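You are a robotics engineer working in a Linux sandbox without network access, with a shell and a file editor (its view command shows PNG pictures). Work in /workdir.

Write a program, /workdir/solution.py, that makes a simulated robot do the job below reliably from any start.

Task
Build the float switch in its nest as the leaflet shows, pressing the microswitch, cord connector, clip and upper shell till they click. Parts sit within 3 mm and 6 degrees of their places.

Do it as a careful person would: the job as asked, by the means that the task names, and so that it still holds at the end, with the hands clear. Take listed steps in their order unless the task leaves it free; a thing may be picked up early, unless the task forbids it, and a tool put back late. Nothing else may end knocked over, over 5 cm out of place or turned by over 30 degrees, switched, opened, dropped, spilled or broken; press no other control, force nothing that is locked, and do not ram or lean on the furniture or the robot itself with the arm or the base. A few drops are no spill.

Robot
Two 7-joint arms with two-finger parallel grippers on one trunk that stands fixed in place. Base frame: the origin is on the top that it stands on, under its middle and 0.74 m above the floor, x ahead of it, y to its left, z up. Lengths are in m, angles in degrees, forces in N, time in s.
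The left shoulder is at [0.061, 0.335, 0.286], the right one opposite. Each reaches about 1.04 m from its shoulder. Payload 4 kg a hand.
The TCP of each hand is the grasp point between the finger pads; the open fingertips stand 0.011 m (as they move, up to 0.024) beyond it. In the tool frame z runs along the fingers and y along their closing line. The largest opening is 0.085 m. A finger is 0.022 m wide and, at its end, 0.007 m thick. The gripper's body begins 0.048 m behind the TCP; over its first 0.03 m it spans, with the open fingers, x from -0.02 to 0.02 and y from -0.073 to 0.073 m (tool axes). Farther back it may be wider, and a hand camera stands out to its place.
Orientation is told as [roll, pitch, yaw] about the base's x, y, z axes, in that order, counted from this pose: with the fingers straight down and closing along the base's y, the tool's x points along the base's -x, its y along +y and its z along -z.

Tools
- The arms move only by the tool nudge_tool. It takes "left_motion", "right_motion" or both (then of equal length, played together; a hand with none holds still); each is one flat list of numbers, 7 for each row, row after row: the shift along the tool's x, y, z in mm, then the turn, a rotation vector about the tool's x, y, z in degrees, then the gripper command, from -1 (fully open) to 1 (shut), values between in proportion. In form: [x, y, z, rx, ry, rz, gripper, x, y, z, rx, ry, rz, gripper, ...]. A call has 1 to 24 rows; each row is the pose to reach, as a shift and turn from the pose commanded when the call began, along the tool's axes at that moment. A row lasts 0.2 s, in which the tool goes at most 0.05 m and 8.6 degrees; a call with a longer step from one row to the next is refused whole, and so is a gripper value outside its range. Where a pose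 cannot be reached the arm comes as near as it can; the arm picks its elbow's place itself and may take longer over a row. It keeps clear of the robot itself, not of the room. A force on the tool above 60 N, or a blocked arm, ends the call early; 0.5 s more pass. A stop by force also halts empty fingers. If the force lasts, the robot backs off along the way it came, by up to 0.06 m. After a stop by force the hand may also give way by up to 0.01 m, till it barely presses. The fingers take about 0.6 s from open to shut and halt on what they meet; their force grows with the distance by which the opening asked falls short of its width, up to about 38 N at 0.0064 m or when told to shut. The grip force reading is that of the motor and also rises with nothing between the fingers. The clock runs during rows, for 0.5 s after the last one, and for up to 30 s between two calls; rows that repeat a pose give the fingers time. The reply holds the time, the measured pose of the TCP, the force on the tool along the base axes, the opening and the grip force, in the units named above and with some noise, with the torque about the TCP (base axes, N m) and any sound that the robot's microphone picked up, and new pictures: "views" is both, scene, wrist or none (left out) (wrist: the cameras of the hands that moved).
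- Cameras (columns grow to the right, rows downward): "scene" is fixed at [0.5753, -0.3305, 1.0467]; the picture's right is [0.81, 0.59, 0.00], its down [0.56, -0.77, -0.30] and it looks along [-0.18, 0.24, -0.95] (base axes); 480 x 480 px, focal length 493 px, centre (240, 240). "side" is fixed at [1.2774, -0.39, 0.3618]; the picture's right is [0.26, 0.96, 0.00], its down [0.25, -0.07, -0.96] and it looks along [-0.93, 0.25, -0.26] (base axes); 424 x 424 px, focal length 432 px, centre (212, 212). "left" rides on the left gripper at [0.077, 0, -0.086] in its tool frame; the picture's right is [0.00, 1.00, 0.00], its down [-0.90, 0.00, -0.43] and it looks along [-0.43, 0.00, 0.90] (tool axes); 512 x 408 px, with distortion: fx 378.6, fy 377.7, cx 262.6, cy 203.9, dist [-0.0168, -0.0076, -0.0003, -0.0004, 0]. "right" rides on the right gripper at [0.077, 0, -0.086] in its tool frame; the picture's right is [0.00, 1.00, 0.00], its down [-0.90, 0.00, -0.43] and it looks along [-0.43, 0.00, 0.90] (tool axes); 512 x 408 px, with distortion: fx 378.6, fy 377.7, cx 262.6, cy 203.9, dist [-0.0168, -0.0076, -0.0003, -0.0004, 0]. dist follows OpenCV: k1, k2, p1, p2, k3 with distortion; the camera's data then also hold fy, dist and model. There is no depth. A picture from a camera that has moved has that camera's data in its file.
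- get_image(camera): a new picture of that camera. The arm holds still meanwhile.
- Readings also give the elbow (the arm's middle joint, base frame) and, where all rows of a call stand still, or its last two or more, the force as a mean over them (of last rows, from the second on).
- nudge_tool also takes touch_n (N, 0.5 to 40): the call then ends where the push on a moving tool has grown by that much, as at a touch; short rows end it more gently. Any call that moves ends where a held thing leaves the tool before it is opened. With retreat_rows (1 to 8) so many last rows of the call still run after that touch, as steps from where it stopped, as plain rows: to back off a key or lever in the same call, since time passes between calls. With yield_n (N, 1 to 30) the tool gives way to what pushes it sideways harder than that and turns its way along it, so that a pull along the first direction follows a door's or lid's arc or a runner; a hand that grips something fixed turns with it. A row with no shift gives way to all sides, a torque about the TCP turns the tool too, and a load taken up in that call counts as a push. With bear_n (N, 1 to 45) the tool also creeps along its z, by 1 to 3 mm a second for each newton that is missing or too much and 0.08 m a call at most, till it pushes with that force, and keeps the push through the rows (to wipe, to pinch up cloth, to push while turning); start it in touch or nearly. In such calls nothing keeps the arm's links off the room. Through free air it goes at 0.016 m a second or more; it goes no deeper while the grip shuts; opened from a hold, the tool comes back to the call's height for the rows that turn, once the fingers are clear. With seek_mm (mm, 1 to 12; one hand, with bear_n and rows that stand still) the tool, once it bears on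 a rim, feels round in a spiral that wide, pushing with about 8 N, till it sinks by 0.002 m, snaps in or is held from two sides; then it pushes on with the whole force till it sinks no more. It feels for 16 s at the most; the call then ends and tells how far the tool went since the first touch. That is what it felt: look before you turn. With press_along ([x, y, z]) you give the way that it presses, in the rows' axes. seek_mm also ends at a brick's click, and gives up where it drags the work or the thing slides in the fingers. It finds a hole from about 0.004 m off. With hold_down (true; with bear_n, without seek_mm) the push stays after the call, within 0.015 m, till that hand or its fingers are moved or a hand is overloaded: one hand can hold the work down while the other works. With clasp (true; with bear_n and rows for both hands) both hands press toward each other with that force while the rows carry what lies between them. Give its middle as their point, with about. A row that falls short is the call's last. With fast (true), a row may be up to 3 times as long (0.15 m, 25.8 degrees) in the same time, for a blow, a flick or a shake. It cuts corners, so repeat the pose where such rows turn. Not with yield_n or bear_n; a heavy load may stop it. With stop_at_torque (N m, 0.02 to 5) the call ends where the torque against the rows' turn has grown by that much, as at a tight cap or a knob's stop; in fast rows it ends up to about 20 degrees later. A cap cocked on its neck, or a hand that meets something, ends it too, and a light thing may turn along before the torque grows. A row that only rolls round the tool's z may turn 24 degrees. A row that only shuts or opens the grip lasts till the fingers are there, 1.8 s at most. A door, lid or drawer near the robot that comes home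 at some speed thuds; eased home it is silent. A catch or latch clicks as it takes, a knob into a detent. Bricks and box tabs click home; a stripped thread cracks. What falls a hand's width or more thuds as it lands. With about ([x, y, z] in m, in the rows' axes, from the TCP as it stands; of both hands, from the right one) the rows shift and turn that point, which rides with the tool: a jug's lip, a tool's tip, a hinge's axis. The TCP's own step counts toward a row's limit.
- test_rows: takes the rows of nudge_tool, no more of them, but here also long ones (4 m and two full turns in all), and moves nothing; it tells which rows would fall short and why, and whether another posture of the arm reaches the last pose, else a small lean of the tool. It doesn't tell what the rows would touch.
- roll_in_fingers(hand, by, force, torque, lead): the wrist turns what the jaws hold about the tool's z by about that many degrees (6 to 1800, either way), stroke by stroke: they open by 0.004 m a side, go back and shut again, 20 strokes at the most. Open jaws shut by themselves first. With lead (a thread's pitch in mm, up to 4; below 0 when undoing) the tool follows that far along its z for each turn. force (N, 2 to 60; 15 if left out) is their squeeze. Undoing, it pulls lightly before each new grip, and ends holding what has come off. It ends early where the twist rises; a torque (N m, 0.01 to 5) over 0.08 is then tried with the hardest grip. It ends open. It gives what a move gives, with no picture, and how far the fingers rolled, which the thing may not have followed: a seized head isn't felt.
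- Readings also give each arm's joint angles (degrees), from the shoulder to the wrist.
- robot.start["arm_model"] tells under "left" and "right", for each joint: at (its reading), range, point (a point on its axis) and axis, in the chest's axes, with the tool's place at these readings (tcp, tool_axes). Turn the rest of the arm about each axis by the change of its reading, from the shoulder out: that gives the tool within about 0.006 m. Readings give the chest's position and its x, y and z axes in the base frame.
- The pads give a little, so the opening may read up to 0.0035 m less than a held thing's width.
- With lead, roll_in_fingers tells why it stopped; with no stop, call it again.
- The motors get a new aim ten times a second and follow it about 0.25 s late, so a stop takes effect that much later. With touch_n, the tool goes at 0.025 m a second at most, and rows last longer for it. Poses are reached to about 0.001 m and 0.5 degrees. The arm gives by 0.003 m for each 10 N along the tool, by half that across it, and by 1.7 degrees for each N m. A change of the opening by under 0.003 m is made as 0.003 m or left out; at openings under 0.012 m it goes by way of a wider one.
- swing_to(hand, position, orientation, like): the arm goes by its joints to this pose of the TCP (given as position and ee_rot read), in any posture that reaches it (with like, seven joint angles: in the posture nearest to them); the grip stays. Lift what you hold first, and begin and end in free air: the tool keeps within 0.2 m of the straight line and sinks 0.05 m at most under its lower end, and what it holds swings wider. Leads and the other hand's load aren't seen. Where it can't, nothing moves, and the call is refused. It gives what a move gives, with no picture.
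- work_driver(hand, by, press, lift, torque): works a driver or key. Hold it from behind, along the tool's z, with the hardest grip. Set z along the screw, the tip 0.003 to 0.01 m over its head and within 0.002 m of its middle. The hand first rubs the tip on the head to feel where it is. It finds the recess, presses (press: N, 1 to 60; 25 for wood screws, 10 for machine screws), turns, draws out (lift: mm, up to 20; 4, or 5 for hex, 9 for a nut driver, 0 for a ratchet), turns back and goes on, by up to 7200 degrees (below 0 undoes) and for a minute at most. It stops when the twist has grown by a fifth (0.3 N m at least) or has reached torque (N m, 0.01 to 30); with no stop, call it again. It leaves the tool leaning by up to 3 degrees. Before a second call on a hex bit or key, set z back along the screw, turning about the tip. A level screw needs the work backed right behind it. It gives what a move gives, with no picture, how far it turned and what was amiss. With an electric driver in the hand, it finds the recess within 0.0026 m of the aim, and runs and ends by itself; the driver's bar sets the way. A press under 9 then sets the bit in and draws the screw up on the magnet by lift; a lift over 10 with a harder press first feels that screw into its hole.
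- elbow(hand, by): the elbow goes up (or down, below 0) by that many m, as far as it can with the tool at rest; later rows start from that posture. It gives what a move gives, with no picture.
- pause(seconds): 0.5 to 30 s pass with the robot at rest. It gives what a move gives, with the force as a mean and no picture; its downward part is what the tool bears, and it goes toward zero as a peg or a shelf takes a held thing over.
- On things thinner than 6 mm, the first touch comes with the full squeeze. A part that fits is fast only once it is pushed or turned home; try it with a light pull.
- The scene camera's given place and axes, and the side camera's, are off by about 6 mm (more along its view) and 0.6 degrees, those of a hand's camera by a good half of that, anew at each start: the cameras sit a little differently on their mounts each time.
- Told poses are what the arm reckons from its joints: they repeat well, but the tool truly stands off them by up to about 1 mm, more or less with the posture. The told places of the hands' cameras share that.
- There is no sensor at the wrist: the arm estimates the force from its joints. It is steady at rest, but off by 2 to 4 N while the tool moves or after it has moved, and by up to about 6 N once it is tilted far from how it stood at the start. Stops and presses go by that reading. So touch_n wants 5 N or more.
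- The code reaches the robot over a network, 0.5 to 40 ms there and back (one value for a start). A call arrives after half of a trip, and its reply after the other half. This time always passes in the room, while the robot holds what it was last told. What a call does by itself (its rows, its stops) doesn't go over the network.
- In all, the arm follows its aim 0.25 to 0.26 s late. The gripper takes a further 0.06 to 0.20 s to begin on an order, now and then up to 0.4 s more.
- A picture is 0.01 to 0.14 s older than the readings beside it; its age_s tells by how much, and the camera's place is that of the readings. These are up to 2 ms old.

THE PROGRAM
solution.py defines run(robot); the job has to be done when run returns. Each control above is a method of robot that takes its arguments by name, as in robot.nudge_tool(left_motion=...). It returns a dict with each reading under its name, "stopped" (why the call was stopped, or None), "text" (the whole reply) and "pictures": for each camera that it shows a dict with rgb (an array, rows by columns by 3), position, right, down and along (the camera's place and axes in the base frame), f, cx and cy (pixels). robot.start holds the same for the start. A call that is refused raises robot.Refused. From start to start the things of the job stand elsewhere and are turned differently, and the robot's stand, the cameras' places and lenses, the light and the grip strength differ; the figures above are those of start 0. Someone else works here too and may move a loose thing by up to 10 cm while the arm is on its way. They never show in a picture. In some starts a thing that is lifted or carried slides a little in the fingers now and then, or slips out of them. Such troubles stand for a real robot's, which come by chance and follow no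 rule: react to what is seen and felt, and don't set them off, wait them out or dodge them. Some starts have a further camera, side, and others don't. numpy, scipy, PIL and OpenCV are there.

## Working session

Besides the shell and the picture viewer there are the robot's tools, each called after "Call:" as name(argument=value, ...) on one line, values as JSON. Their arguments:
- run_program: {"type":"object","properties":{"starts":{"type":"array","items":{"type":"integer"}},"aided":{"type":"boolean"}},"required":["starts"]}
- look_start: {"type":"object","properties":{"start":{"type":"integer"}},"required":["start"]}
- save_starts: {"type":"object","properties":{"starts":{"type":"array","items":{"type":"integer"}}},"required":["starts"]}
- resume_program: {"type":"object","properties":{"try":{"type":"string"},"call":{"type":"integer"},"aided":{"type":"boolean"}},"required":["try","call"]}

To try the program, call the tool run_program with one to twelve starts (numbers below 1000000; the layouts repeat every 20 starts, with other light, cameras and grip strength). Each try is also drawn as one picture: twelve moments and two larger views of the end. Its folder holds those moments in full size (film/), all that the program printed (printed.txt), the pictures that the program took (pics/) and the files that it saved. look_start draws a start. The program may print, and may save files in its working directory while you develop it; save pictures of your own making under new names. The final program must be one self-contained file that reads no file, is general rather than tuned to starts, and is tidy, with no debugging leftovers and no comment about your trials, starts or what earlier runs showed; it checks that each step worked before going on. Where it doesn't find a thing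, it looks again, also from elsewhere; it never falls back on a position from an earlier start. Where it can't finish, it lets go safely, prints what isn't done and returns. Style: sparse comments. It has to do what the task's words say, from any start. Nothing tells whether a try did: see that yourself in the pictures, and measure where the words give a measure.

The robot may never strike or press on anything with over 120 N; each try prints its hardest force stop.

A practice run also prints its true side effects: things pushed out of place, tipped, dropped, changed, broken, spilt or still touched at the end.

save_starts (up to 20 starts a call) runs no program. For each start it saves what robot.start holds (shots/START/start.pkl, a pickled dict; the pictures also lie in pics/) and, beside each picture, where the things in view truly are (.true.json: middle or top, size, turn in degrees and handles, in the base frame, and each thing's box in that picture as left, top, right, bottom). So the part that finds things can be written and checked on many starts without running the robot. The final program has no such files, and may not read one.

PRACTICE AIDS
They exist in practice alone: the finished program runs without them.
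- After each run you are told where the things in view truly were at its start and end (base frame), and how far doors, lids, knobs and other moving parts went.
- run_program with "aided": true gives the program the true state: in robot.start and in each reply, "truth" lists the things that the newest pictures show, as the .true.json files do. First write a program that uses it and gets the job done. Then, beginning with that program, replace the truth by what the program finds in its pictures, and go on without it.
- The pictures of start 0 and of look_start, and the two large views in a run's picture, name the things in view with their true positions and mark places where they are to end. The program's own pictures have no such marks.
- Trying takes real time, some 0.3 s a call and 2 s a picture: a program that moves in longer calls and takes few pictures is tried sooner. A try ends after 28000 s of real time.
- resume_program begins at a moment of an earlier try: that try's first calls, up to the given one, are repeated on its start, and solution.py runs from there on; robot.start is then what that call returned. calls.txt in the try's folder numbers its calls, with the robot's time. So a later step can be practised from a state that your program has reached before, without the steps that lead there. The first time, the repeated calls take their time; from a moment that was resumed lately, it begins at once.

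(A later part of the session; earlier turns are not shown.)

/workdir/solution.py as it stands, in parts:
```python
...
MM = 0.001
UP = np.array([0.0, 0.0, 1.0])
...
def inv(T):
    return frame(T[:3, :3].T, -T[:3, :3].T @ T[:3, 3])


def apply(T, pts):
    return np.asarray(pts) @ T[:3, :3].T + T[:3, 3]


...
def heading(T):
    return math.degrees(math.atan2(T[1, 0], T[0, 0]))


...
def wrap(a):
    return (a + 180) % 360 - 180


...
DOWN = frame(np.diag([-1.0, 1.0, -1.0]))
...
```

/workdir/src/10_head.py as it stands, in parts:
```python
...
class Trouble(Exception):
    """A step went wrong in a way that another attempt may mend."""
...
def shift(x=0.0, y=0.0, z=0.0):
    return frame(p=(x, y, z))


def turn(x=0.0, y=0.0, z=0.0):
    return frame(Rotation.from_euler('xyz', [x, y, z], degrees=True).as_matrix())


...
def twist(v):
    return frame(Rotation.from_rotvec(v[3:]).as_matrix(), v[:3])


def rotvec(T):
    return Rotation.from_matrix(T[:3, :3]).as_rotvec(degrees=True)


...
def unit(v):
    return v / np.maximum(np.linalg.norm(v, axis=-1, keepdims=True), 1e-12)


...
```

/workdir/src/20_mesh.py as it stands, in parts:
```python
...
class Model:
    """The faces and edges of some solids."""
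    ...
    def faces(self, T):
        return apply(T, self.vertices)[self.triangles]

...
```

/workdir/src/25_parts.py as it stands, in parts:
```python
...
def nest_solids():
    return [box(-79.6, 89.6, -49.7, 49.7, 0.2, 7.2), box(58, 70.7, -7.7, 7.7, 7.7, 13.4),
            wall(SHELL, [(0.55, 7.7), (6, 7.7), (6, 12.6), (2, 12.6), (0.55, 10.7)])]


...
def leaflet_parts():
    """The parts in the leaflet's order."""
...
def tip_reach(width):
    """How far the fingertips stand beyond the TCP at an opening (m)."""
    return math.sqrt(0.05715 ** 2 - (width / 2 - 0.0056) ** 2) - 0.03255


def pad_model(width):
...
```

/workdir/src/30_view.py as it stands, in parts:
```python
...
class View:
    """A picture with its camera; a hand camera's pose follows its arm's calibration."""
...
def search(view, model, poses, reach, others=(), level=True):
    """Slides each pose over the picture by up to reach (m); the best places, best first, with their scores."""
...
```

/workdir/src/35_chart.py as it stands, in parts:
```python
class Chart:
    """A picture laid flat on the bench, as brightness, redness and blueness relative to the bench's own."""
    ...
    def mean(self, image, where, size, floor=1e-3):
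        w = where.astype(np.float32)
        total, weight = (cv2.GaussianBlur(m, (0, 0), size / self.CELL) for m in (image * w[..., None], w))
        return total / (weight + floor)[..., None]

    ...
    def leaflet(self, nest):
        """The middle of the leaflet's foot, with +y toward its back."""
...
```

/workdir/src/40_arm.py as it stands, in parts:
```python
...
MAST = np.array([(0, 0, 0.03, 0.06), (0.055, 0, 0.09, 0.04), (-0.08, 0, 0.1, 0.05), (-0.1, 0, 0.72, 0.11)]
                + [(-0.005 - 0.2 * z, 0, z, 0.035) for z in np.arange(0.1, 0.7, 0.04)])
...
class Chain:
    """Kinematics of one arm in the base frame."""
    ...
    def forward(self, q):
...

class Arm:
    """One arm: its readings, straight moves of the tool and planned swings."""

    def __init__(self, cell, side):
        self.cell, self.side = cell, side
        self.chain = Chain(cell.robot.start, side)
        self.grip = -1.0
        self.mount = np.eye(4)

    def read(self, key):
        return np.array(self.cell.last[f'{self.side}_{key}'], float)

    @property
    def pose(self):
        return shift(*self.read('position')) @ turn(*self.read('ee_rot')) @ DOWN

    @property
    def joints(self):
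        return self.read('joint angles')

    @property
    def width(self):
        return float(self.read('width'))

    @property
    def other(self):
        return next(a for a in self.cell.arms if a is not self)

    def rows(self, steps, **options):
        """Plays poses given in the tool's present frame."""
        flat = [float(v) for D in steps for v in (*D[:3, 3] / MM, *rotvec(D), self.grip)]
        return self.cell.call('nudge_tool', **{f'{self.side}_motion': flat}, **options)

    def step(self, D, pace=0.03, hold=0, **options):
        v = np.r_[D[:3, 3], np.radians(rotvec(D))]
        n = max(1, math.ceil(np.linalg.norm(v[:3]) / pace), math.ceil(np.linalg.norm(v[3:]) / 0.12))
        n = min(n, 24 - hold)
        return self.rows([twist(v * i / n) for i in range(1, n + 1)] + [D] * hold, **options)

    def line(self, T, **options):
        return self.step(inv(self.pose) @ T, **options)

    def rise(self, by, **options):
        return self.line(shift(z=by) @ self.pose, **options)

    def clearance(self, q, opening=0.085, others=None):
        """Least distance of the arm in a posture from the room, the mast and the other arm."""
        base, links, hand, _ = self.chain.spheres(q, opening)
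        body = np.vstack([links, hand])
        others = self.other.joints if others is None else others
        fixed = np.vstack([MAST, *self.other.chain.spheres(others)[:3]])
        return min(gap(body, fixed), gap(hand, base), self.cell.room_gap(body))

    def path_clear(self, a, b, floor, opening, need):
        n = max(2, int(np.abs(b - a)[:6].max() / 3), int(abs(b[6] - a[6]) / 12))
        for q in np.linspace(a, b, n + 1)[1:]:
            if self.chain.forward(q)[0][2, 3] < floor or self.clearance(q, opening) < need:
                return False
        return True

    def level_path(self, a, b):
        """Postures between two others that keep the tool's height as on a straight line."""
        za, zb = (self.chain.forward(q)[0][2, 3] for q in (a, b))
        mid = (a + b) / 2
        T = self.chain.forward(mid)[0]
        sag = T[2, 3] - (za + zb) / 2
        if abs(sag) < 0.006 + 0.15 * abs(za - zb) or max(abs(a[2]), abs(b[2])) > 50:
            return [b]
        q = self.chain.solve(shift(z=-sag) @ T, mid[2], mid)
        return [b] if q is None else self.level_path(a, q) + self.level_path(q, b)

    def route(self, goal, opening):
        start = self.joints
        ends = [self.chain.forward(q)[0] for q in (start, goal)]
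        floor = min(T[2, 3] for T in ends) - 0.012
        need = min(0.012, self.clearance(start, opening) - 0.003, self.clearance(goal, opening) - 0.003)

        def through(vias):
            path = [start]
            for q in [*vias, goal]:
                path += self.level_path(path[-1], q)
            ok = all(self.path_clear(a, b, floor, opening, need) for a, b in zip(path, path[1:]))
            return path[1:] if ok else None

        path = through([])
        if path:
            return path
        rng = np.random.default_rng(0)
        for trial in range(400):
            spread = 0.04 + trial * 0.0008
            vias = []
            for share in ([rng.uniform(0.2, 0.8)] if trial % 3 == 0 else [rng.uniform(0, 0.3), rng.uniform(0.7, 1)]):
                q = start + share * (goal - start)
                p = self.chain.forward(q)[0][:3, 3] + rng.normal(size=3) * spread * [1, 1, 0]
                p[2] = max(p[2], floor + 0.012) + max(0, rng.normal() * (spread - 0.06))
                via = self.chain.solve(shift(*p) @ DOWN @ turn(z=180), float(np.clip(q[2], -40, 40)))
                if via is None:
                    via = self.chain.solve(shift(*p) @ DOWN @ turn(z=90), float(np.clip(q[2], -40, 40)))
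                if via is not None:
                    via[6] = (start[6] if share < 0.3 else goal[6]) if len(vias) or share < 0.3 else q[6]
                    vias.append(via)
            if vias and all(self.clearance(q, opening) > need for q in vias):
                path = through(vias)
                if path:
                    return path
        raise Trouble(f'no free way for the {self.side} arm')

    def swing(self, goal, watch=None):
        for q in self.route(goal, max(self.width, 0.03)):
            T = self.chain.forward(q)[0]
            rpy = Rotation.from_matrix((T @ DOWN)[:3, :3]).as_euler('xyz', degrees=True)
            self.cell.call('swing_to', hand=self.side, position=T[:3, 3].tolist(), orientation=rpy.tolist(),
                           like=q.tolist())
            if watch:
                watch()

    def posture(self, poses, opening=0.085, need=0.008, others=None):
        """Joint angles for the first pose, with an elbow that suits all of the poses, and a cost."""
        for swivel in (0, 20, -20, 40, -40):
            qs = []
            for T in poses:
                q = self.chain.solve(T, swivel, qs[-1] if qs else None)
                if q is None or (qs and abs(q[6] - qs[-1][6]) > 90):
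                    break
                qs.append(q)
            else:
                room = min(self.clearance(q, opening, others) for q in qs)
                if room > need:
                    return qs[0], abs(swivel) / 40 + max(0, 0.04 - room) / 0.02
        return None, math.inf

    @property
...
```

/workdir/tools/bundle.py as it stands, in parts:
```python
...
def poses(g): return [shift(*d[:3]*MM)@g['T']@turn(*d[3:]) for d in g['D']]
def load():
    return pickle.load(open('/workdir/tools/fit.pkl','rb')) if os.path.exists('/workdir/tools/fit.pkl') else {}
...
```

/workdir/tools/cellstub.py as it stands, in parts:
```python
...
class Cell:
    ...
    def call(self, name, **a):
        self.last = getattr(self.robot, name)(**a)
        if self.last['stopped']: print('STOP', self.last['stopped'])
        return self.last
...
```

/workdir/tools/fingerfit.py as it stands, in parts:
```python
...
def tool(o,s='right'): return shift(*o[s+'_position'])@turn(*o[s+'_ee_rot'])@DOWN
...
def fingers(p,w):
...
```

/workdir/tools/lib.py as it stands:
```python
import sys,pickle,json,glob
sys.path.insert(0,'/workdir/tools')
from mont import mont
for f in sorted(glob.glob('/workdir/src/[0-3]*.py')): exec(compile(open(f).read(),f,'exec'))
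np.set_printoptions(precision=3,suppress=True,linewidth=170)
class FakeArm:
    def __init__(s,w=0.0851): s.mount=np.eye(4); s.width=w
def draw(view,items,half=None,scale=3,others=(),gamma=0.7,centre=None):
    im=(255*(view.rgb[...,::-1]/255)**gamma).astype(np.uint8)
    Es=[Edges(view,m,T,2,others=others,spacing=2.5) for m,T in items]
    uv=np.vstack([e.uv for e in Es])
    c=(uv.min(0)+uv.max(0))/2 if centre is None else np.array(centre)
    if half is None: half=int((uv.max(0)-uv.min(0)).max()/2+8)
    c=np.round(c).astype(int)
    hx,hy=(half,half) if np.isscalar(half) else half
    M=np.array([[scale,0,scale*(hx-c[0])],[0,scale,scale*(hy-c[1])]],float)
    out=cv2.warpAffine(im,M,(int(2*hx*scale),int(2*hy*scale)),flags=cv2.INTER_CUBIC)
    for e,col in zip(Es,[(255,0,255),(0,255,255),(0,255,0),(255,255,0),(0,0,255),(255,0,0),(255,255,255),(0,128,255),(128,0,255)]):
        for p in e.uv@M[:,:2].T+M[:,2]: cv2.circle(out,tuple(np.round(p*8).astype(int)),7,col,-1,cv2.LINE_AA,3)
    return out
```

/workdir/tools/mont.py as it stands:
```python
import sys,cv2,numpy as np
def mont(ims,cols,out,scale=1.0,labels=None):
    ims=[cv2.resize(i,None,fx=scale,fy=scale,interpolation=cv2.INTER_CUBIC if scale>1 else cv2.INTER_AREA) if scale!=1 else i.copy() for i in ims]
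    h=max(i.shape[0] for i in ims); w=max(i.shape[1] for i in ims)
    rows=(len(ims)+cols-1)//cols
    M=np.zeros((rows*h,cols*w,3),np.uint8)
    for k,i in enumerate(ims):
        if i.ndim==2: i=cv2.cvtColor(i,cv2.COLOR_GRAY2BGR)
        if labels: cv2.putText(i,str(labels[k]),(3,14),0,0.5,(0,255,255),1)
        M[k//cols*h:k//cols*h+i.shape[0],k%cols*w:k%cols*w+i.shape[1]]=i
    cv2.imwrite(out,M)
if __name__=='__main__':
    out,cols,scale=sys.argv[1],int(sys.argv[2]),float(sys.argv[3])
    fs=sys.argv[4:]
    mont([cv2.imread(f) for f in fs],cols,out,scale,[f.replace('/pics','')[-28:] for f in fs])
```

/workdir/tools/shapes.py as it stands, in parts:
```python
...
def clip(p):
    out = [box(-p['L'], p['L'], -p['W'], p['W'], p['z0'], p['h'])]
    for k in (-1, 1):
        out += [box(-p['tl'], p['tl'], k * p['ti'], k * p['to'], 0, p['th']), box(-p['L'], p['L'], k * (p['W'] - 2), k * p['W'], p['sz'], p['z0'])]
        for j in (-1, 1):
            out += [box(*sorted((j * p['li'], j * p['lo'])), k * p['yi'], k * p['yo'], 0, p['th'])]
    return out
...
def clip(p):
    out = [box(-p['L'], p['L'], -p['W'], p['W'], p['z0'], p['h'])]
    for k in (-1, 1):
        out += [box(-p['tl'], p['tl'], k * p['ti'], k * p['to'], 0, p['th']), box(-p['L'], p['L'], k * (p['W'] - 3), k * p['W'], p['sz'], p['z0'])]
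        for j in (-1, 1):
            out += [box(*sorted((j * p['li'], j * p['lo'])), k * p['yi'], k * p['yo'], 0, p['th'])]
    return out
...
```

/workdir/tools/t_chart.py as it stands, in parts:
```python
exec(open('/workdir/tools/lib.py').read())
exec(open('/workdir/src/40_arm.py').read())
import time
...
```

```bash
cd /workdir; python3 - <<'E'
s=open('/workdir/src/40_arm.py').read()
i=s.index('class Arm:'); j=s.index('    def clearance(self')
s=s[:i]+'''class Arm:
    """One arm: its readings, its camera, straight moves of the tool and planned swings."""

    def __init__(self, cell, side):
        self.cell, self.side = cell, side
        self.chain = Chain(cell.robot.start, side)
        self.grip = -1.0
        self.mount, self.calibrated = np.eye(4), False
        self.offsets = [np.zeros(3)]
        self.view(cell.robot.start['pictures'][side])
        self.offsets.pop(0)
        self.aim = self.pose

    def read(self, key):
        return np.array(self.cell.last[f'{self.side}_{key}'], float)

    @property
    def offset(self):
        """The told TCP stands a little off the told camera, which agrees better with the pictures."""
        return np.mean(self.offsets, axis=0)

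    @property
    def pose(self):
        return shift(*self.read('position') - self.offset) @ turn(*self.read('ee_rot')) @ DOWN

    @property
    def joints(self):
        return self.read('joint angles')

    @property
    def width(self):
        return float(self.read('width'))

    @property
    def other(self):
        return next(a for a in self.cell.arms if a is not self)

    def view(self, picture):
        view = View(picture, self)
        self.offsets.append(self.read('position') - view.tool[:3, 3])
        return view

    def look(self):
        return self.view(self.cell.robot.get_image(camera=self.side)['pictures'][self.side])

    def calibrate(self):
        """Finds how the camera sits on the hand from its pictures of the finger pads."""
        found = []
        for width in (0.07, 0.055, 0.04, 0.025, 0.06, 0.045, 0.03):
            self.open(width)
            view, pads = self.look(), pad_model(self.width)
            view.fingers = view.fingers[:0]
            _, T = search(view, pads, [view.tool @ shift(z=z * MM) for z in range(-12, 13, 4)], 0.014, level=False)[0]
            T, share = fit([view], pads, T, (5, 5, 5, 0.35, 0.35, 0.35), view.tool, spreads=(4, 3, 2, 1.3, 1, 0.8, 0.8))
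            mount = inv(CAMERA) @ inv(T) @ view.pose
            note('mount', self.side, mount[:3, 3] / MM, rotvec(mount), share)  # dbg
            if share > 0.45:
                found.append(np.r_[mount[:3, 3], np.radians(rotvec(mount))])
            if len(found) == 4:
                self.mount, self.calibrated = twist(np.median(found, axis=0)), True
                return
        raise Trouble(f'the {self.side} camera does not show its fingers')

    def settle(self, aim):
        """Keeps track of the commanded pose, which rows count from."""
        off = inv(aim) @ self.pose
        near = np.linalg.norm(off[:3, 3]) < 0.0015 and np.linalg.norm(rotvec(off)) < 0.8
        self.aim = aim if near and not self.cell.last['stopped'] else self.pose

    def rows(self, poses, **options):
        """Plays poses of the tool; tells whether it ran to the end."""
        steps = [inv(self.aim) @ T for T in poses]
        flat = [float(v) for D in steps for v in (*D[:3, 3] / MM, *rotvec(D), self.grip)]
        reply = self.cell.call('nudge_tool', **{f'{self.side}_motion': flat}, **options)
        self.settle(poses[-1])
        return not reply['stopped']

    def between(self, a, b, pace):
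        D = inv(a) @ b
        v = np.r_[D[:3, 3], np.radians(rotvec(D))]
        n = max(1, math.ceil(np.linalg.norm(v[:3]) / pace), math.ceil(np.linalg.norm(v[3:]) / 0.1))
        return [a @ twist(v * i / n) for i in range(1, n + 1)]

    def play(self, poses, **options):
        return all(self.rows(poses[i:i + 24], **options) for i in range(0, len(poses), 24))

    def line(self, T, pace=0.02, **options):
        return self.play(self.between(self.aim, T, pace) + [T], **options)

    def rise(self, by, **options):
        return self.line(shift(z=by) @ self.aim, **options)

    def feel(self, T, slow=0.01, force=7):
        """Goes to a pose, slowly over the last stretch, and stops at a touch; tells whether it got there."""
        way = T[:3, 3] - self.aim[:3, 3]
        near = shift(*-unit(way) * min(slow, np.linalg.norm(way))) @ T
        return self.play(self.between(self.aim, near, 0.005) + self.between(near, T, 0.001) + [T], touch_n=force)

    def open(self, width):
        self.grip = float(np.clip(1 - width / 0.0425, -1, 1))
        self.rows([self.aim] * 2)

'''+s[j:]
s=s.replace('''            self.cell.call('swing_to', hand=self.side, position=T[:3, 3].tolist(), orientation=rpy.tolist(),
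                           like=q.tolist())
''','''            self.cell.call('swing_to', hand=self.side, position=(T[:3, 3] + self.offset).tolist(),
                           orientation=rpy.tolist(), like=q.tolist())
            self.settle(T)
''')
open('/workdir/src/40_arm.py','w').write(s)
E
cat > /tmp/t.py <<'E'
exec(open('/workdir/tools/lib.py').read())
exec(open('/workdir/src/40_arm.py').read())
for s in (0,5,7,10,15,18):
    r=pickle.load(open(f'shots/{s}/start.pkl','rb'))
    for k,j1 in(('left',30),('right',-55)):
        c=Chain(r,k); T,p,_=c.forward(np.array([j1,-6,0,66,0,108,0.]))
        print(s,k,r[k+'_position'],r[k+'_joint angles'],T[:3,3],p[3],p[5],c.low,c.high) if s==0 else print(s,k,r[k+'_position'],r[k+'_joint angles'])
print(r.keys())
log=pickle.load(open('runs/005_start0/log.pkl','rb')); print(log[0][2]['text'])
E
python3 /tmp/t.py; grep -n "get_image" runs/*/calls.txt | head -3
```

```text
0 left [0.4483, 0.102, 0.3047] [13.6, 21.9, -24.7, 81.8, 9.1, 78.2, 141.5] [0.312 0.182 0.559] [0.024 0.357 0.704] [0.257 0.215 0.861] [-175. -126. -175.    2. -175. -117. -175.] [175. 126. 175. 145. 175. 117. 175.]
0 right [0.5528, -0.4727, 0.2639] [11.6, 35.2, 50.3, 76.1, -26.7, 80.6, -142.4] [ 0.229 -0.569  0.559] [ 0.03  -0.297  0.704] [ 0.192 -0.516  0.861] [-175. -126. -175.    2. -175. -117. -175.] [175. 126. 175. 145. 175. 117. 175.]
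5 left [0.4531, -0.0777, 0.3178] [47.0, 36.8, 2.6, 52.4, -1.5, 90.9, 134.9]
5 right [0.4575, -0.5674, 0.2831] [-10.7, 23.6, 30.6, 83.7, -12.1, 76.0, -137.9]
7 left [0.5351, 0.0923, 0.2811] [11.7, 34.6, -28.1, 67.1, 15.7, 81.9, 142.3]
7 right [0.56, -0.377, 0.2422] [24.6, 35.6, 52.6, 81.1, -28.3, 77.0, -151.0]
10 left [0.4364, 0.145, 0.2694] [3.2, 20.2, -31.5, 92.2, 11.0, 70.7, 143.2]
10 right [0.3685, -0.2752, 0.3223] [117.9, -32.5, 72.3, 104.2, 30.8, 87.2, 129.8]
15 left [0.3747, -0.0348, 0.3434] [49.8, 23.5, 1.1, 69.9, -0.5, 86.6, 131.3]
15 right [0.4451, -0.5294, 0.3286] [0.5, 19.0, 40.1, 83.2, -12.2, 82.1, -140.3]
18 left [0.4272, 0.1705, 0.3168] [-1.9, 15.7, -33.2, 89.1, 8.8, 77.8, 147.8]
18 right [0.4406, -0.1315, 0.304] [2.0, 21.0, -36.5, 85.6, 12.6, 77.5, 140.6]
dict_keys(['stopped', 'text', 'time', 'left_position', 'left_ee_rot', 'left_contact_force', 'left_moment', 'left_width', 'left_grasp_force', 'left_joint angles', 'left_elbow', 'right_position', 'right_ee_rot', 'right_contact_force', 'right_moment', 'right_width', 'right_grasp_force', 'right_joint angles', 'right_elbow', 'chest position', 'chest axes', 'pictures', 'arm_model'])
time: 7.4
left_position: [0.3124, 0.1822, 0.5582]
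left_ee_rot: [-7.4, -9.4, 8.0]
left_contact_force: [1.1, 0.1, -0.8]
left_mean force: [0.97, 0.1, -0.77]
left_moment: [0.04, 0.05, -0.14]
left_width: 0.0851
left_grasp_force: 0.2
left_joint angles: [29.0, -6.0, -0.8, 66.0, -0.2, 108.0, 142.7]
left_elbow: [0.024, 0.3559, 0.7039]
right_position: [0.4462, -0.1033, 0.1237]
right_ee_rot: [0.3, -0.1, 45.0]
right_contact_force: [-0.9, 0.6, -0.4]
right_mean force: [-0.26, 0.39, -0.87]
right_moment: [-0.16, -0.17, -0.09]
right_width: 0.0851
right_grasp_force: 0.0
right_joint angles: [31.3, 30.9, 1.8, 101.8, -1.6, 47.3, -163.6]
right_elbow: [0.2479, -0.2219, 0.6471]
right joints allow a turn about the tool's z of: [70.0, -360.0]
chest position: [-0.0002, -0.0001, 0.2858]
chest axes: [[1.0, 0.0, 0.0], [0.0, 1.0, 0.0], [0.0, 0.0, 1.0]]
```

```bash
cd /workdir; python3 - <<'E'
s=open('/workdir/src/40_arm.py').read()
i=s.index('    @property\n    def rest(self)')
s=s[:i]+'''    def rests(self):
        """Folded postures that hold the hand high."""
        turns = (30, 60, 5) if self.side == 'left' else (-55, -20, 10)
        return [np.array([j1, -6, 0, 66, 0, 108, np.clip(self.joints[6], -150, 150)]) for j1 in turns]

    def go(self, goal):
        """Swings to a posture, first rising clear of the bench."""
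        if np.abs(goal - self.joints).max() > 1.5:
            low = self.cell.safe_height - (self.pose[2, 3] - tip_reach(self.width))
            if low > 0.004:
                self.rise(low)
            self.swing(goal)

    def park(self):
        if self.pose[2, 3] < 0.5:
            self.go(next((q for q in self.rests() if self.clearance(q) > 0.02), self.rests()[0]))


'''
s=s.replace("def swing(self, goal, watch=None):","def swing(self, goal):").replace('''            if watch:
                watch()
''','')
open('/workdir/src/40_arm.py','w').write(s)
E
cat > src/50_cell.py <<'E'
# ---------------------------------------------------------------- the bench and what is on it

NEST = Model(nest_solids())
SEAT = shift(z=0.0077)
SHEET = Model([box(-215, 215, -3, 300, -1, 0)])
SHEET_SLOPE = 63.2
LYING = (4, 4, 0.5, 0.1, 0.1, 8)


class Cell:
    """The robot, and where the nest, the leaflet and the parts were last seen."""

    def __init__(self, robot):
        self.robot, self.last, self.clicks = robot, robot.start, 0
        self.arms = [Arm(self, 'right'), Arm(self, 'left')]
        self.parts, self.built = leaflet_parts(), []
        self.nest = self.leaflet = None
        self.safe_height = 0.065

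    def call(self, name, **arguments):
        self.last = getattr(self.robot, name)(**arguments)
        trace(self, name, arguments)  # dbg
        return self.last

    def room_gap(self, spheres):
        """Least distance of spheres from the leaflet and the wall behind it."""
        z, radius = spheres[:, 2], spheres[:, 3]
        if self.leaflet is None:
            return (z - radius - 0.24).min()
        across, depth, _ = apply(inv(self.leaflet), spheres[:, :3]).T
        slope = math.radians(SHEET_SLOPE)
        sheet = np.max([z * math.cos(slope) - depth * math.sin(slope), z - 0.27, np.abs(across) - 0.22], axis=0)
        back = self.nest[:2, 1] * np.sign(self.nest[:2, 1] @ self.leaflet[:2, 1])
        wall = max(self.leaflet[:2, 3] @ back + 0.2, *(arm.chain.foot @ back + 0.11 for arm in self.arms))
        return (np.minimum(sheet, wall - spheres[:, :2] @ back) - radius).min()

    def chart(self, view, bare=False):
        spheres = [MAST[:-1]] if view.arm is None else [MAST]
        for arm in self.arms:
            base, links, hand, _ = arm.chain.spheres(arm.joints, arm.width)
            spheres += [base] if arm is view.arm else [base, links, hand]
        fixed = [] if bare else [NEST.faces(self.nest), SHEET.faces(self.leaflet @ turn(x=SHEET_SLOPE))]
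        return Chart(view, np.vstack(spheres), fixed)

    def scene(self):
        view = View(self.robot.get_image(camera='scene')['pictures']['scene'])
        view.told = self.scene_fix @ view.told
        return view

    def survey(self):
        """Clears the scene camera's view and finds the nest, the leaflet and the parts."""
        for arm in self.arms:
            if arm.pose[2, 3] < 0.36:
                arm.rise(0.36 - arm.pose[2, 3], pace=0.03)
        for arm in self.arms:
            arm.park()
        self.scene_fix = np.eye(4)
        view = self.scene()
        chart = self.chart(view, bare=True)
        self.nest, score = chart.nest()
        self.leaflet, leaflet_score = chart.leaflet(self.nest)
        note('nest', self.nest[:2, 3], heading(self.nest), score, 'leaflet', self.leaflet[:2, 3], heading(self.leaflet), leaflet_score)  # dbg
        guess = self.nest
        view = self.look_at(self.nest[:3, 3], 0.1)
        options = search(view, NEST, [self.nest @ turn(z=a) for a in np.r_[-4:5:2, 176:185:2]], 0.03)
        self.nest, share = fit([view], NEST, options[0][1], (4, 4, 1, 0.1, 0.1, 2))
        note('nest', self.nest[:3, 3], heading(self.nest), share)  # dbg
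        self.scene_fix = shift(*(self.nest - guess)[:2, 3])
        self.leaflet = self.scene_fix @ self.leaflet
        for part in self.parts:
            spots = Chart.spots(self.chart_memo(chart), part) if False else []  # dbg

    def look_at(self, spot, height=0.07):
        """A hand camera's picture of a place, taken by the arm that gets there most easily."""
        options = []
        for arm in self.arms:
            out = unit(np.r_[spot[:2] - arm.chain.foot, 0])
            for extra, back, tilt in ((0, 0, 0), (0, 0.04, 8), (0.03, 0.07, 20), (0.06, -0.06, -15), (0.08, 0.12, 32)):
                tip = shift(*spot * [1, 1, 0] - back * out + (height + extra) * UP)
                lean_out = twist(np.r_[0, 0, 0, math.radians(tilt) * np.cross(out, UP)])
                found = []
                for yaw in heading(arm.pose @ DOWN) + np.arange(0, 360, 45):
                    q, cost, rest = self.reach(arm, [tip @ lean_out @ turn(z=yaw) @ DOWN @ shift(z=-0.02)], 0.07)
                    if q is not None:
                        travel = np.abs(q - arm.joints).max() / 90 + 0.5 * (arm.other.pose[2, 3] < 0.5)
                        found.append((cost + travel + abs(tilt) / 4, arm, q, rest))
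                options += found
                if found:
                    break
        if not options:
            raise Trouble('no hand camera can get there')
        _, arm, q, rest = min(options, key=lambda option: option[0])
        self.bring(arm, q, rest)
        return arm.look()

    def reach(self, arm, poses, opening):
        """A posture for the first of some poses, its cost, and where the other arm is to rest."""
        other = arm.other
        rests = ([other.joints] if other.pose[2, 3] > 0.5 else []) + other.rests()
        for k, rest in enumerate(rests):
            if other.clearance(rest, others=arm.rests()[0]) > 0.01:
                q, cost = arm.posture(poses, opening, others=rest)
                if q is not None:
                    return q, cost + 0.3 * k, rest
                if cost is None:
                    break
        return None, math.inf, None

    def bring(self, arm, q, rest):
        if np.abs(arm.other.joints - rest)[:6].max() > 2:
            if arm.other.clearance(rest) < 0.01:
                arm.park()
            arm.other.go(rest)
        arm.go(q)
        if not arm.calibrated:
            arm.calibrate()

    def covers(self, leave=()):
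        """The faces of the things that may hide others."""
        return [p.model.faces(p.pose) for p in self.built if p not in leave]

    def recognise(self, view, part, spot):
        """The pose of a part that stands within 2 cm of a spot, or None."""
        step = 360 if len(part.turns) > 2 else 8
        poses = [shift(*spot[:2]) @ turn(z=yaw) for yaw in range(0, 360 // min(len(part.turns), 2), step)]
        best, tried = (None, 0.0), []
        for _, T in search(view, part.model, poses, 0.02):
            if len(tried) < 4 and all(abs(wrap(heading(T) - a)) > 20 for a in tried):
                tried.append(heading(T))
                best = max(best, fit([view], part.model, T, LYING), key=lambda result: result[1])
        note('recognise', part.name, best[1], None if best[0] is None else (best[0][:3, 3], heading(best[0])))  # dbg
        return best[0] if best[1] > 0.3 else None

    def find(self, part):
        for _, spot in self.places(part):
            view = self.look_at(spot)
            spots = [s for _, s in self.chart(view).spots(part)]
            for spot in spots[:2] + [spot]:
                part.pose = self.recognise(view, part, spot)
                if part.pose is not None:
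                    return
        raise Trouble(f'the {part.name} is nowhere to be seen')

    def places(self, part):
        if part.pose is not None:
            yield 0, part.pose[:3, 3]
        for attempt in range(2):
            for misfit, spot in self.chart(self.scene()).spots(part)[:3]:
                if misfit < 2 + 4 * attempt:
                    yield misfit, spot
            for arm in self.arms:
                arm.park()


E
cat > src/60_build.py <<'E'
# ---------------------------------------------------------------- handling

class Builder:
    """Takes up the parts and fits them, one after the other."""

    def __init__(self, robot):
        self.cell = Cell(robot)

    def base(self, part):
        """The built part that another sits in."""
        shell, cage = self.cell.parts[0], self.cell.parts[3]
        return None if part is shell else cage if part.name in ('striker', 'steel ball', 'clip') else shell

    def goal(self, part):
        base = self.base(part)
        if base is None:
            return self.cell.nest @ SEAT
        T = base.pose @ inv(base.place) @ part.place
        return shift(*T[:2, 3], (self.cell.nest @ SEAT @ part.place)[2, 3]) @ turn(z=heading(T))

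    def grasps(self, part):
        options = []
        for arm in self.cell.arms:
            opening = part.width + 0.016
            for flip, spin in itertools.product((0, 180), part.turns):
                hold = shift(*part.grip) @ turn(z=flip) @ DOWN @ shift(z=-tip_reach(part.width))
                pose = part.pose @ turn(z=spin)
                q, cost, rest = self.cell.reach(arm, [shift(z=0.06) @ pose @ hold, pose @ hold], opening)
                if q is None:
                    continue
                goal = self.goal(part) @ hold
                q2, cost2, _ = self.cell.reach(arm, [shift(z=0.06) @ goal, goal], opening)
                if q2 is not None:
                    travel = (np.abs(q - arm.joints).max() + np.abs(q2 - q).max()) / 200
                    options.append((cost + cost2 + travel, arm, q, rest, pose, hold, opening))
        if not options:
            raise Trouble('no grasp')
        return min(options, key=lambda option: option[0])[1:]

    def pick(self, part):
        cell = self.cell
        cell.find(part)
        arm, q, rest, part.pose, hold, opening = self.grasps(part)
        cell.bring(arm, q, rest)
        arm.open(opening)
        for height in (None, part.model.high[2] - part.grip[2] + 0.006):
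            if height:
                arm.line(shift(z=height) @ part.pose @ hold)
            view = arm.look()
            _, T = search(view, part.model, [part.pose], 0.008)[0]
            part.pose, share = fit([view], part.model, T, LYING)
            note('before grasp', pose_text(part.pose), share)  # dbg
            if share < 0.25:
                raise Trouble('moved')
        level = shift(*part.pose[:2, 3]) @ turn(z=heading(part.pose))
        if not arm.feel(level @ hold, slow=0.004):
            arm.rise(0.03)
            raise Trouble('touched')
        view = arm.look()
        T, share = fit([view], part.model, part.pose, LYING)
        note('at grasp', pose_text(T), share)  # dbg
        arm.open(0)
        view = arm.look()
        T, share = fit([view], part.model, shift(*T[:2, 3]) @ turn(z=heading(T)), (2, 2, 0.2, 0.5, 0.5, 3))
        held = inv(view.tool) @ T
        note('gripped', pose_text(T), share, 'width', arm.width, 'in hand', pose_text(hold @ held))  # dbg
        arm.rise(0.06)
        held = self.in_hand(arm.look(), part, held)
        return arm, held

    def in_hand(self, view, part, held):
        T, share = fit([view], part.model, view.tool @ held, (2, 0.5, 2, 0.5, 4, 2))
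        note('in hand', pose_text(inv(held) @ inv(view.tool) @ T), share, view.arm.width)  # dbg
        return held

    def update(self, view, part=None, held=None):
        """Measures the nest, with what is built in it, and the part that takes the next one."""
        cell = self.cell
        hand = [] if held is None else [part.model.faces(view.tool @ held)]
        nest, share = fit([view], NEST, cell.nest, (1.5, 1.5, 0.7, 0.05, 0.05, 0.5), others=cell.covers() + hand)
        note('nest moved', pose_text(inv(cell.nest) @ nest), share)  # dbg
        for p in cell.built:
            p.pose = nest @ inv(cell.nest) @ p.pose
        cell.nest = nest
        base = part and self.base(part)
        if base:
            T, share = fit([view], base.model, base.pose, (0.4, 0.4, 0.1, 0.05, 0.05, 0.5),
                           others=cell.covers([base]) + hand, spreads=(1.5, 1, 0.8))
            note('base moved', pose_text(inv(base.pose) @ T), share)  # dbg
            base.pose = T

    def place(self, arm, part, held):
        cell = self.cell
        goal = self.goal(part) @ inv(held)
        q, _, rest = cell.reach(arm, [shift(z=0.05) @ goal, goal], part.width + 0.01)
        if q is None:
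            raise Trouble('cannot reach')
        cell.bring(arm, q, rest)
        view = arm.look()
        held = self.in_hand(view, part, held)
        self.update(view, part, held)
        top = max([0.0134] + [p.pose[2, 3] + p.model.high[2] for p in cell.built])
        above = top + 0.003 - self.goal(part)[2, 3]
        arm.line(shift(z=above) @ self.goal(part) @ inv(held))
        view = arm.look()
        held = self.in_hand(view, part, held)
        self.update(view, part, held)
        goal = self.goal(part)
        note('hover error', pose_text(inv(goal) @ view.tool @ held))  # dbg
        arm.line(shift(z=above) @ goal @ inv(held))
        depth = 0.0075 if part.name == 'steel ball' else -0.002
        arm.feel(shift(z=depth) @ goal @ inv(held), slow=min(above - depth, 0.018))
        note('down', pose_text(inv(goal) @ arm.pose @ held), arm.read('contact_force'))  # dbg
        self.in_hand(arm.look(), part, held)
        if part.snaps:
            for force in (15, 30, 44):
                arm.rows([arm.aim] * 8, bear_n=force)
                note('pressed', force, pose_text(inv(goal) @ arm.pose @ held), arm.read('contact_force'))  # dbg
                self.in_hand(arm.look(), part, held)
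                if 'click' in cell.last['text']:
                    break
        part.pose = arm.pose @ held
        arm.open(part.width + 0.007)
        arm.rise(0.04)
        view = arm.look()
        part.pose = goal
        cell.built.append(part)
        self.update(view)
        for p in cell.built[::-1][:3]:
            T, share = fit([view], p.model, p.pose, (1.5, 1.5, 1.5, 2, 2, 2), others=cell.covers([p]) + [NEST.faces(cell.nest)])
            note('built', p.name, pose_text(inv(cell.nest @ SEAT) @ T), share, truth_text(cell, p))  # dbg
            if p is part:
                p.pose = T

    def run(self):
        self.cell.survey()
        for part in self.cell.parts:
            note('=====', part.name, self.cell.last['time'])  # dbg
            for attempt in range(4):
                try:
                    arm, held = self.pick(part)
                    break
                except Trouble as trouble:
                    note('trouble', trouble)  # dbg
            else:
                return
            self.place(arm, part, held)
        for arm in self.cell.arms:
            arm.park()


def run(robot):
    Builder(robot).run()
E
python3 - <<'E'
s=open('/workdir/src/50_cell.py').read()
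i=s.index("        for part in self.parts:\n            spots = Chart"); j=s.index("\n    def look_at")
s=s[:i]+s[j:]
open('/workdir/src/50_cell.py','w').write(s)
s=open('/workdir/src/40_arm.py').read()
s=s.replace('''        for swivel in (0, 20, -20, 40, -40):
            qs = []''','''        cost = None
        for swivel in (0, 20, -20, 40, -40):
            qs = []''').replace('''                    return qs[0], abs(swivel) / 40 + max(0, 0.04 - room) / 0.02
        return None, math.inf''','''                    return qs[0], abs(swivel) / 40 + max(0, 0.04 - room) / 0.02
                cost = math.inf
        return None, cost''')
open('/workdir/src/40_arm.py','w').write(s)
E
cat > tools/dbg.py <<'E'


import pickle, time as _time
np.set_printoptions(precision=4, suppress=True, linewidth=170)
def note(*a):
    print(*[round(x, 3) if isinstance(x, float) else x for x in a], flush=True)
def pose_text(T):
    return '(%.1f %.1f %.1f | %.1f %.1f %.1f)' % (*T[:3, 3] * 1000, *Rotation.from_matrix(T[:3, :3]).as_euler('xyz', degrees=True))
_TRUTH = {}
def truth_text(cell, p):
    t = _TRUTH.get(p.name.replace('clip', 'cage clip'))
    if not t: return ''
    c = apply(inv(cell.nest @ SEAT), t['centre']) * 1000
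    return 'TRUE c(%.1f %.1f %.1f) yaw %.0f tilt %s z %s' % (*c, wrap(t['yaw'] - heading(cell.nest)), t['tilt'], t['foot_top_z'])
_KEYS = ('time', 'left_', 'right_', 'left joints', 'right joints', 'chest', 'picture', 'truth')
def trace(cell, name, a):
    extra = [l for l in cell.last['text'].split('\n') if l and not l.startswith(_KEYS)]
    if extra: print('   [%s t=%.1f]' % (name, cell.last['time']), ' / '.join(extra)[:400])
_run = run
class _Spy:
    def __init__(s, robot): s.r = robot; s.start = robot.start; s.Refused = robot.Refused; s.log = []
    def __getattr__(s, k):
        def f(**a):
            o = getattr(s.r, k)(**a)
            for t in o.get('truth', []) or []: _TRUTH[t['name']] = t
            s.log.append((k, a, o))
            return o
        return f
def run(robot):
    spy = _Spy(robot); t0 = _time.time()
    try:
        _run(spy)
    finally:
        print('END sim time', spy.log[-1][2]['time'] if spy.log else 0, 'calls', len(spy.log), 'real', round(_time.time() - t0))
        pickle.dump((dict(robot.start), spy.log), open('log.pkl', 'wb'))
E
cat > tools/build.py <<'E'
import glob,sys,re
src=''.join(open(f).read() for f in sorted(glob.glob('/workdir/src/*.py')))
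if 'final' in sys.argv:
    src=''.join(l for l in src.splitlines(True) if not l.rstrip().endswith('# dbg'))
else:
    src+=open('/workdir/tools/dbg.py').read()
    for f in sys.argv[1:]: src+=open(f).read()
compile(src,'solution.py','exec')
open('/workdir/solution.py','w').write(src); print(len(src.splitlines()),'lines')
E
python3 tools/build.py
```

```text
1232 lines
```

Call:
run_program(starts=[0], aided=true)

```text
start 0: the program crashed; ended at 249 s after 197 calls; force stops 0; side effects: none; picture: runs/008_start0/film.png
truly, at the start (base frame, m): lower shell middle [0.15, 0.067, 0.009], turned -81.0 degrees; ball cage middle [0.26, -0.038, 0.008], turned 13.0 degrees; striker middle [0.405, -0.215, 0.01], turned -114.0 degrees; steel ball middle [0.501, -0.2, 0.01], turned -26.0 degrees; microswitch middle [0.28, -0.171, 0.005], turned 154.0 degrees; cord connector middle [0.424, 0.046, 0.008], turned -91.0 degrees; cage clip middle [0.721, -0.03, 0.008], turned 28.0 degrees; upper shell middle [0.514, -0.35, 0.014], turned -64.0 degrees; leaflet middle [0.433, 0.254, 0.133], turned -5.0 degrees
truly, at the end (base frame, m): lower shell middle [0.452, -0.1, 0.017], turned 0.0 degrees; ball cage middle [0.435, -0.099, 0.02], turned 0.0 degrees; striker middle [0.457, -0.099, 0.025], turned 0.0 degrees; steel ball middle [0.432, -0.099, 0.025], turned -25.0 degrees; microswitch middle [0.475, -0.1, 0.023], turned 0.0 degrees; cord connector middle [0.51, -0.1, 0.023], turned 0.0 degrees; cage clip middle [0.721, -0.03, 0.008], turned 28.0 degrees; upper shell middle [0.514, -0.35, 0.014], turned -64.0 degrees; leaflet middle [0.433, 0.254, 0.133], turned -5.0 degrees
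.9 0.1) 0.681 0.018
nest moved (-0.1 -0.1 -0.1 | 0.0 0.0 0.0) 0.911
built striker (4.1 0.5 6.1 | -0.2 0.1 -0.4) 0.736 TRUE c(3.9 -0.2 17.7) yaw 0 tilt 0 z [0.015, 0.035]
built ball cage (-18.4 0.8 5.3 | 0.1 0.8 -0.1) 0.807 TRUE c(-18.1 0.8 12.8) yaw 0 tilt 0 z [0.012, 0.028]
built cord connector (56.2 0.2 7.3 | -0.1 -0.8 0.6) 0.837 TRUE c(56.9 -0.2 15.7) yaw 0 tilt 0 z [0.015, 0.031]
===== steel ball 223.7
recognise steel ball 0.479 (array([ 0.5016, -0.1997, -0.    ]), -1.356788087638881)
before grasp (501.1 -199.9 -0.1 | -0.0 -0.0 -4.2) 0.453
before grasp (501.2 -200.1 -0.1 | -0.0 -0.0 -1.9) 0.37
at grasp (501.2 -199.9 -0.1 | -0.0 0.0 0.1) 0.322
gripped (501.4 -199.9 0.0 | -0.0 0.0 -0.2) 0.411 width 0.019 in hand (0.1 0.5 -0.0 | 0.2 -0.0 1.6)
in hand (-0.7 -0.0 -0.0 | -0.1 2.8 -0.3) 0.488 0.019
in hand (-0.7 0.0 0.1 | -0.1 2.3 -0.3) 0.516 0.019
nest moved (0.0 0.1 0.1 | 0.0 -0.0 -0.0) 0.819
base moved (-0.1 -0.0 0.0 | 0.0 -0.0 -0.0) 0.769
in hand (-0.8 -0.1 -0.0 | -0.0 3.5 -0.3) 0.525 0.019
nest moved (-0.2 -0.2 -0.2 | 0.0 -0.0 0.0) 0.819
base moved (-0.0 -0.0 -0.0 | -0.0 -0.0 -0.1) 0.747
hover error (-0.1 -0.4 23.2 | 0.0 0.1 0.1)
down (0.3 -0.1 7.8 | 0.1 -0.0 0.2) [-0.5 -0.4  0.5]
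in hand (-0.9 -0.3 -0.1 | 0.0 4.5 -0.1) 0.527 0.019
nest moved (-0.0 0.2 0.3 | 0.0 -0.0 -0.0) 0.818
built steel ball (-20.5 0.9 5.5 | -0.3 -0.3 -0.3) 0.749 TRUE c(-20.9 0.7 17.5) yaw -25 tilt 2 z [0.015, 0.034]
built striker (4.0 0.6 6.5 | -0.4 -0.1 -0.2) 0.811 TRUE c(4.1 0.7 17.5) yaw 0 tilt 0 z [0.015, 0.035]
built ball cage (-18.1 0.7 4.9 | -0.3 -0.0 0.2) 0.789 TRUE c(-17.9 0.7 12.5) yaw 0 tilt 0 z [0.012, 0.028]
===== clip 244.8
recognise clip 0.676 (array([ 0.7205, -0.0301, -0.0001]), 28.694486393800364)
trouble no grasp
recognise clip 0.673 (array([ 0.7204, -0.03  , -0.0001]), 28.752202735809853)
trouble no grasp
recognise clip 0.66 (array([ 0.7204, -0.03  , -0.0001]), 28.74180589518668)
trouble no grasp
recognise clip 0.595 (array([ 0.7204, -0.03  , -0.0001]), 29.111181223797608)
trouble no grasp
Traceback (most recent call last):
  File "solution.py", line 1231, in run
    print('END sim time', spy.log[-1][2]['time'] if spy.log else 0, 'calls', len(spy.log), 'real', round(_time.time() - t0))
                          ~~~~~~~~~~~~~~^^^^^^^^
KeyError: 'time'
```

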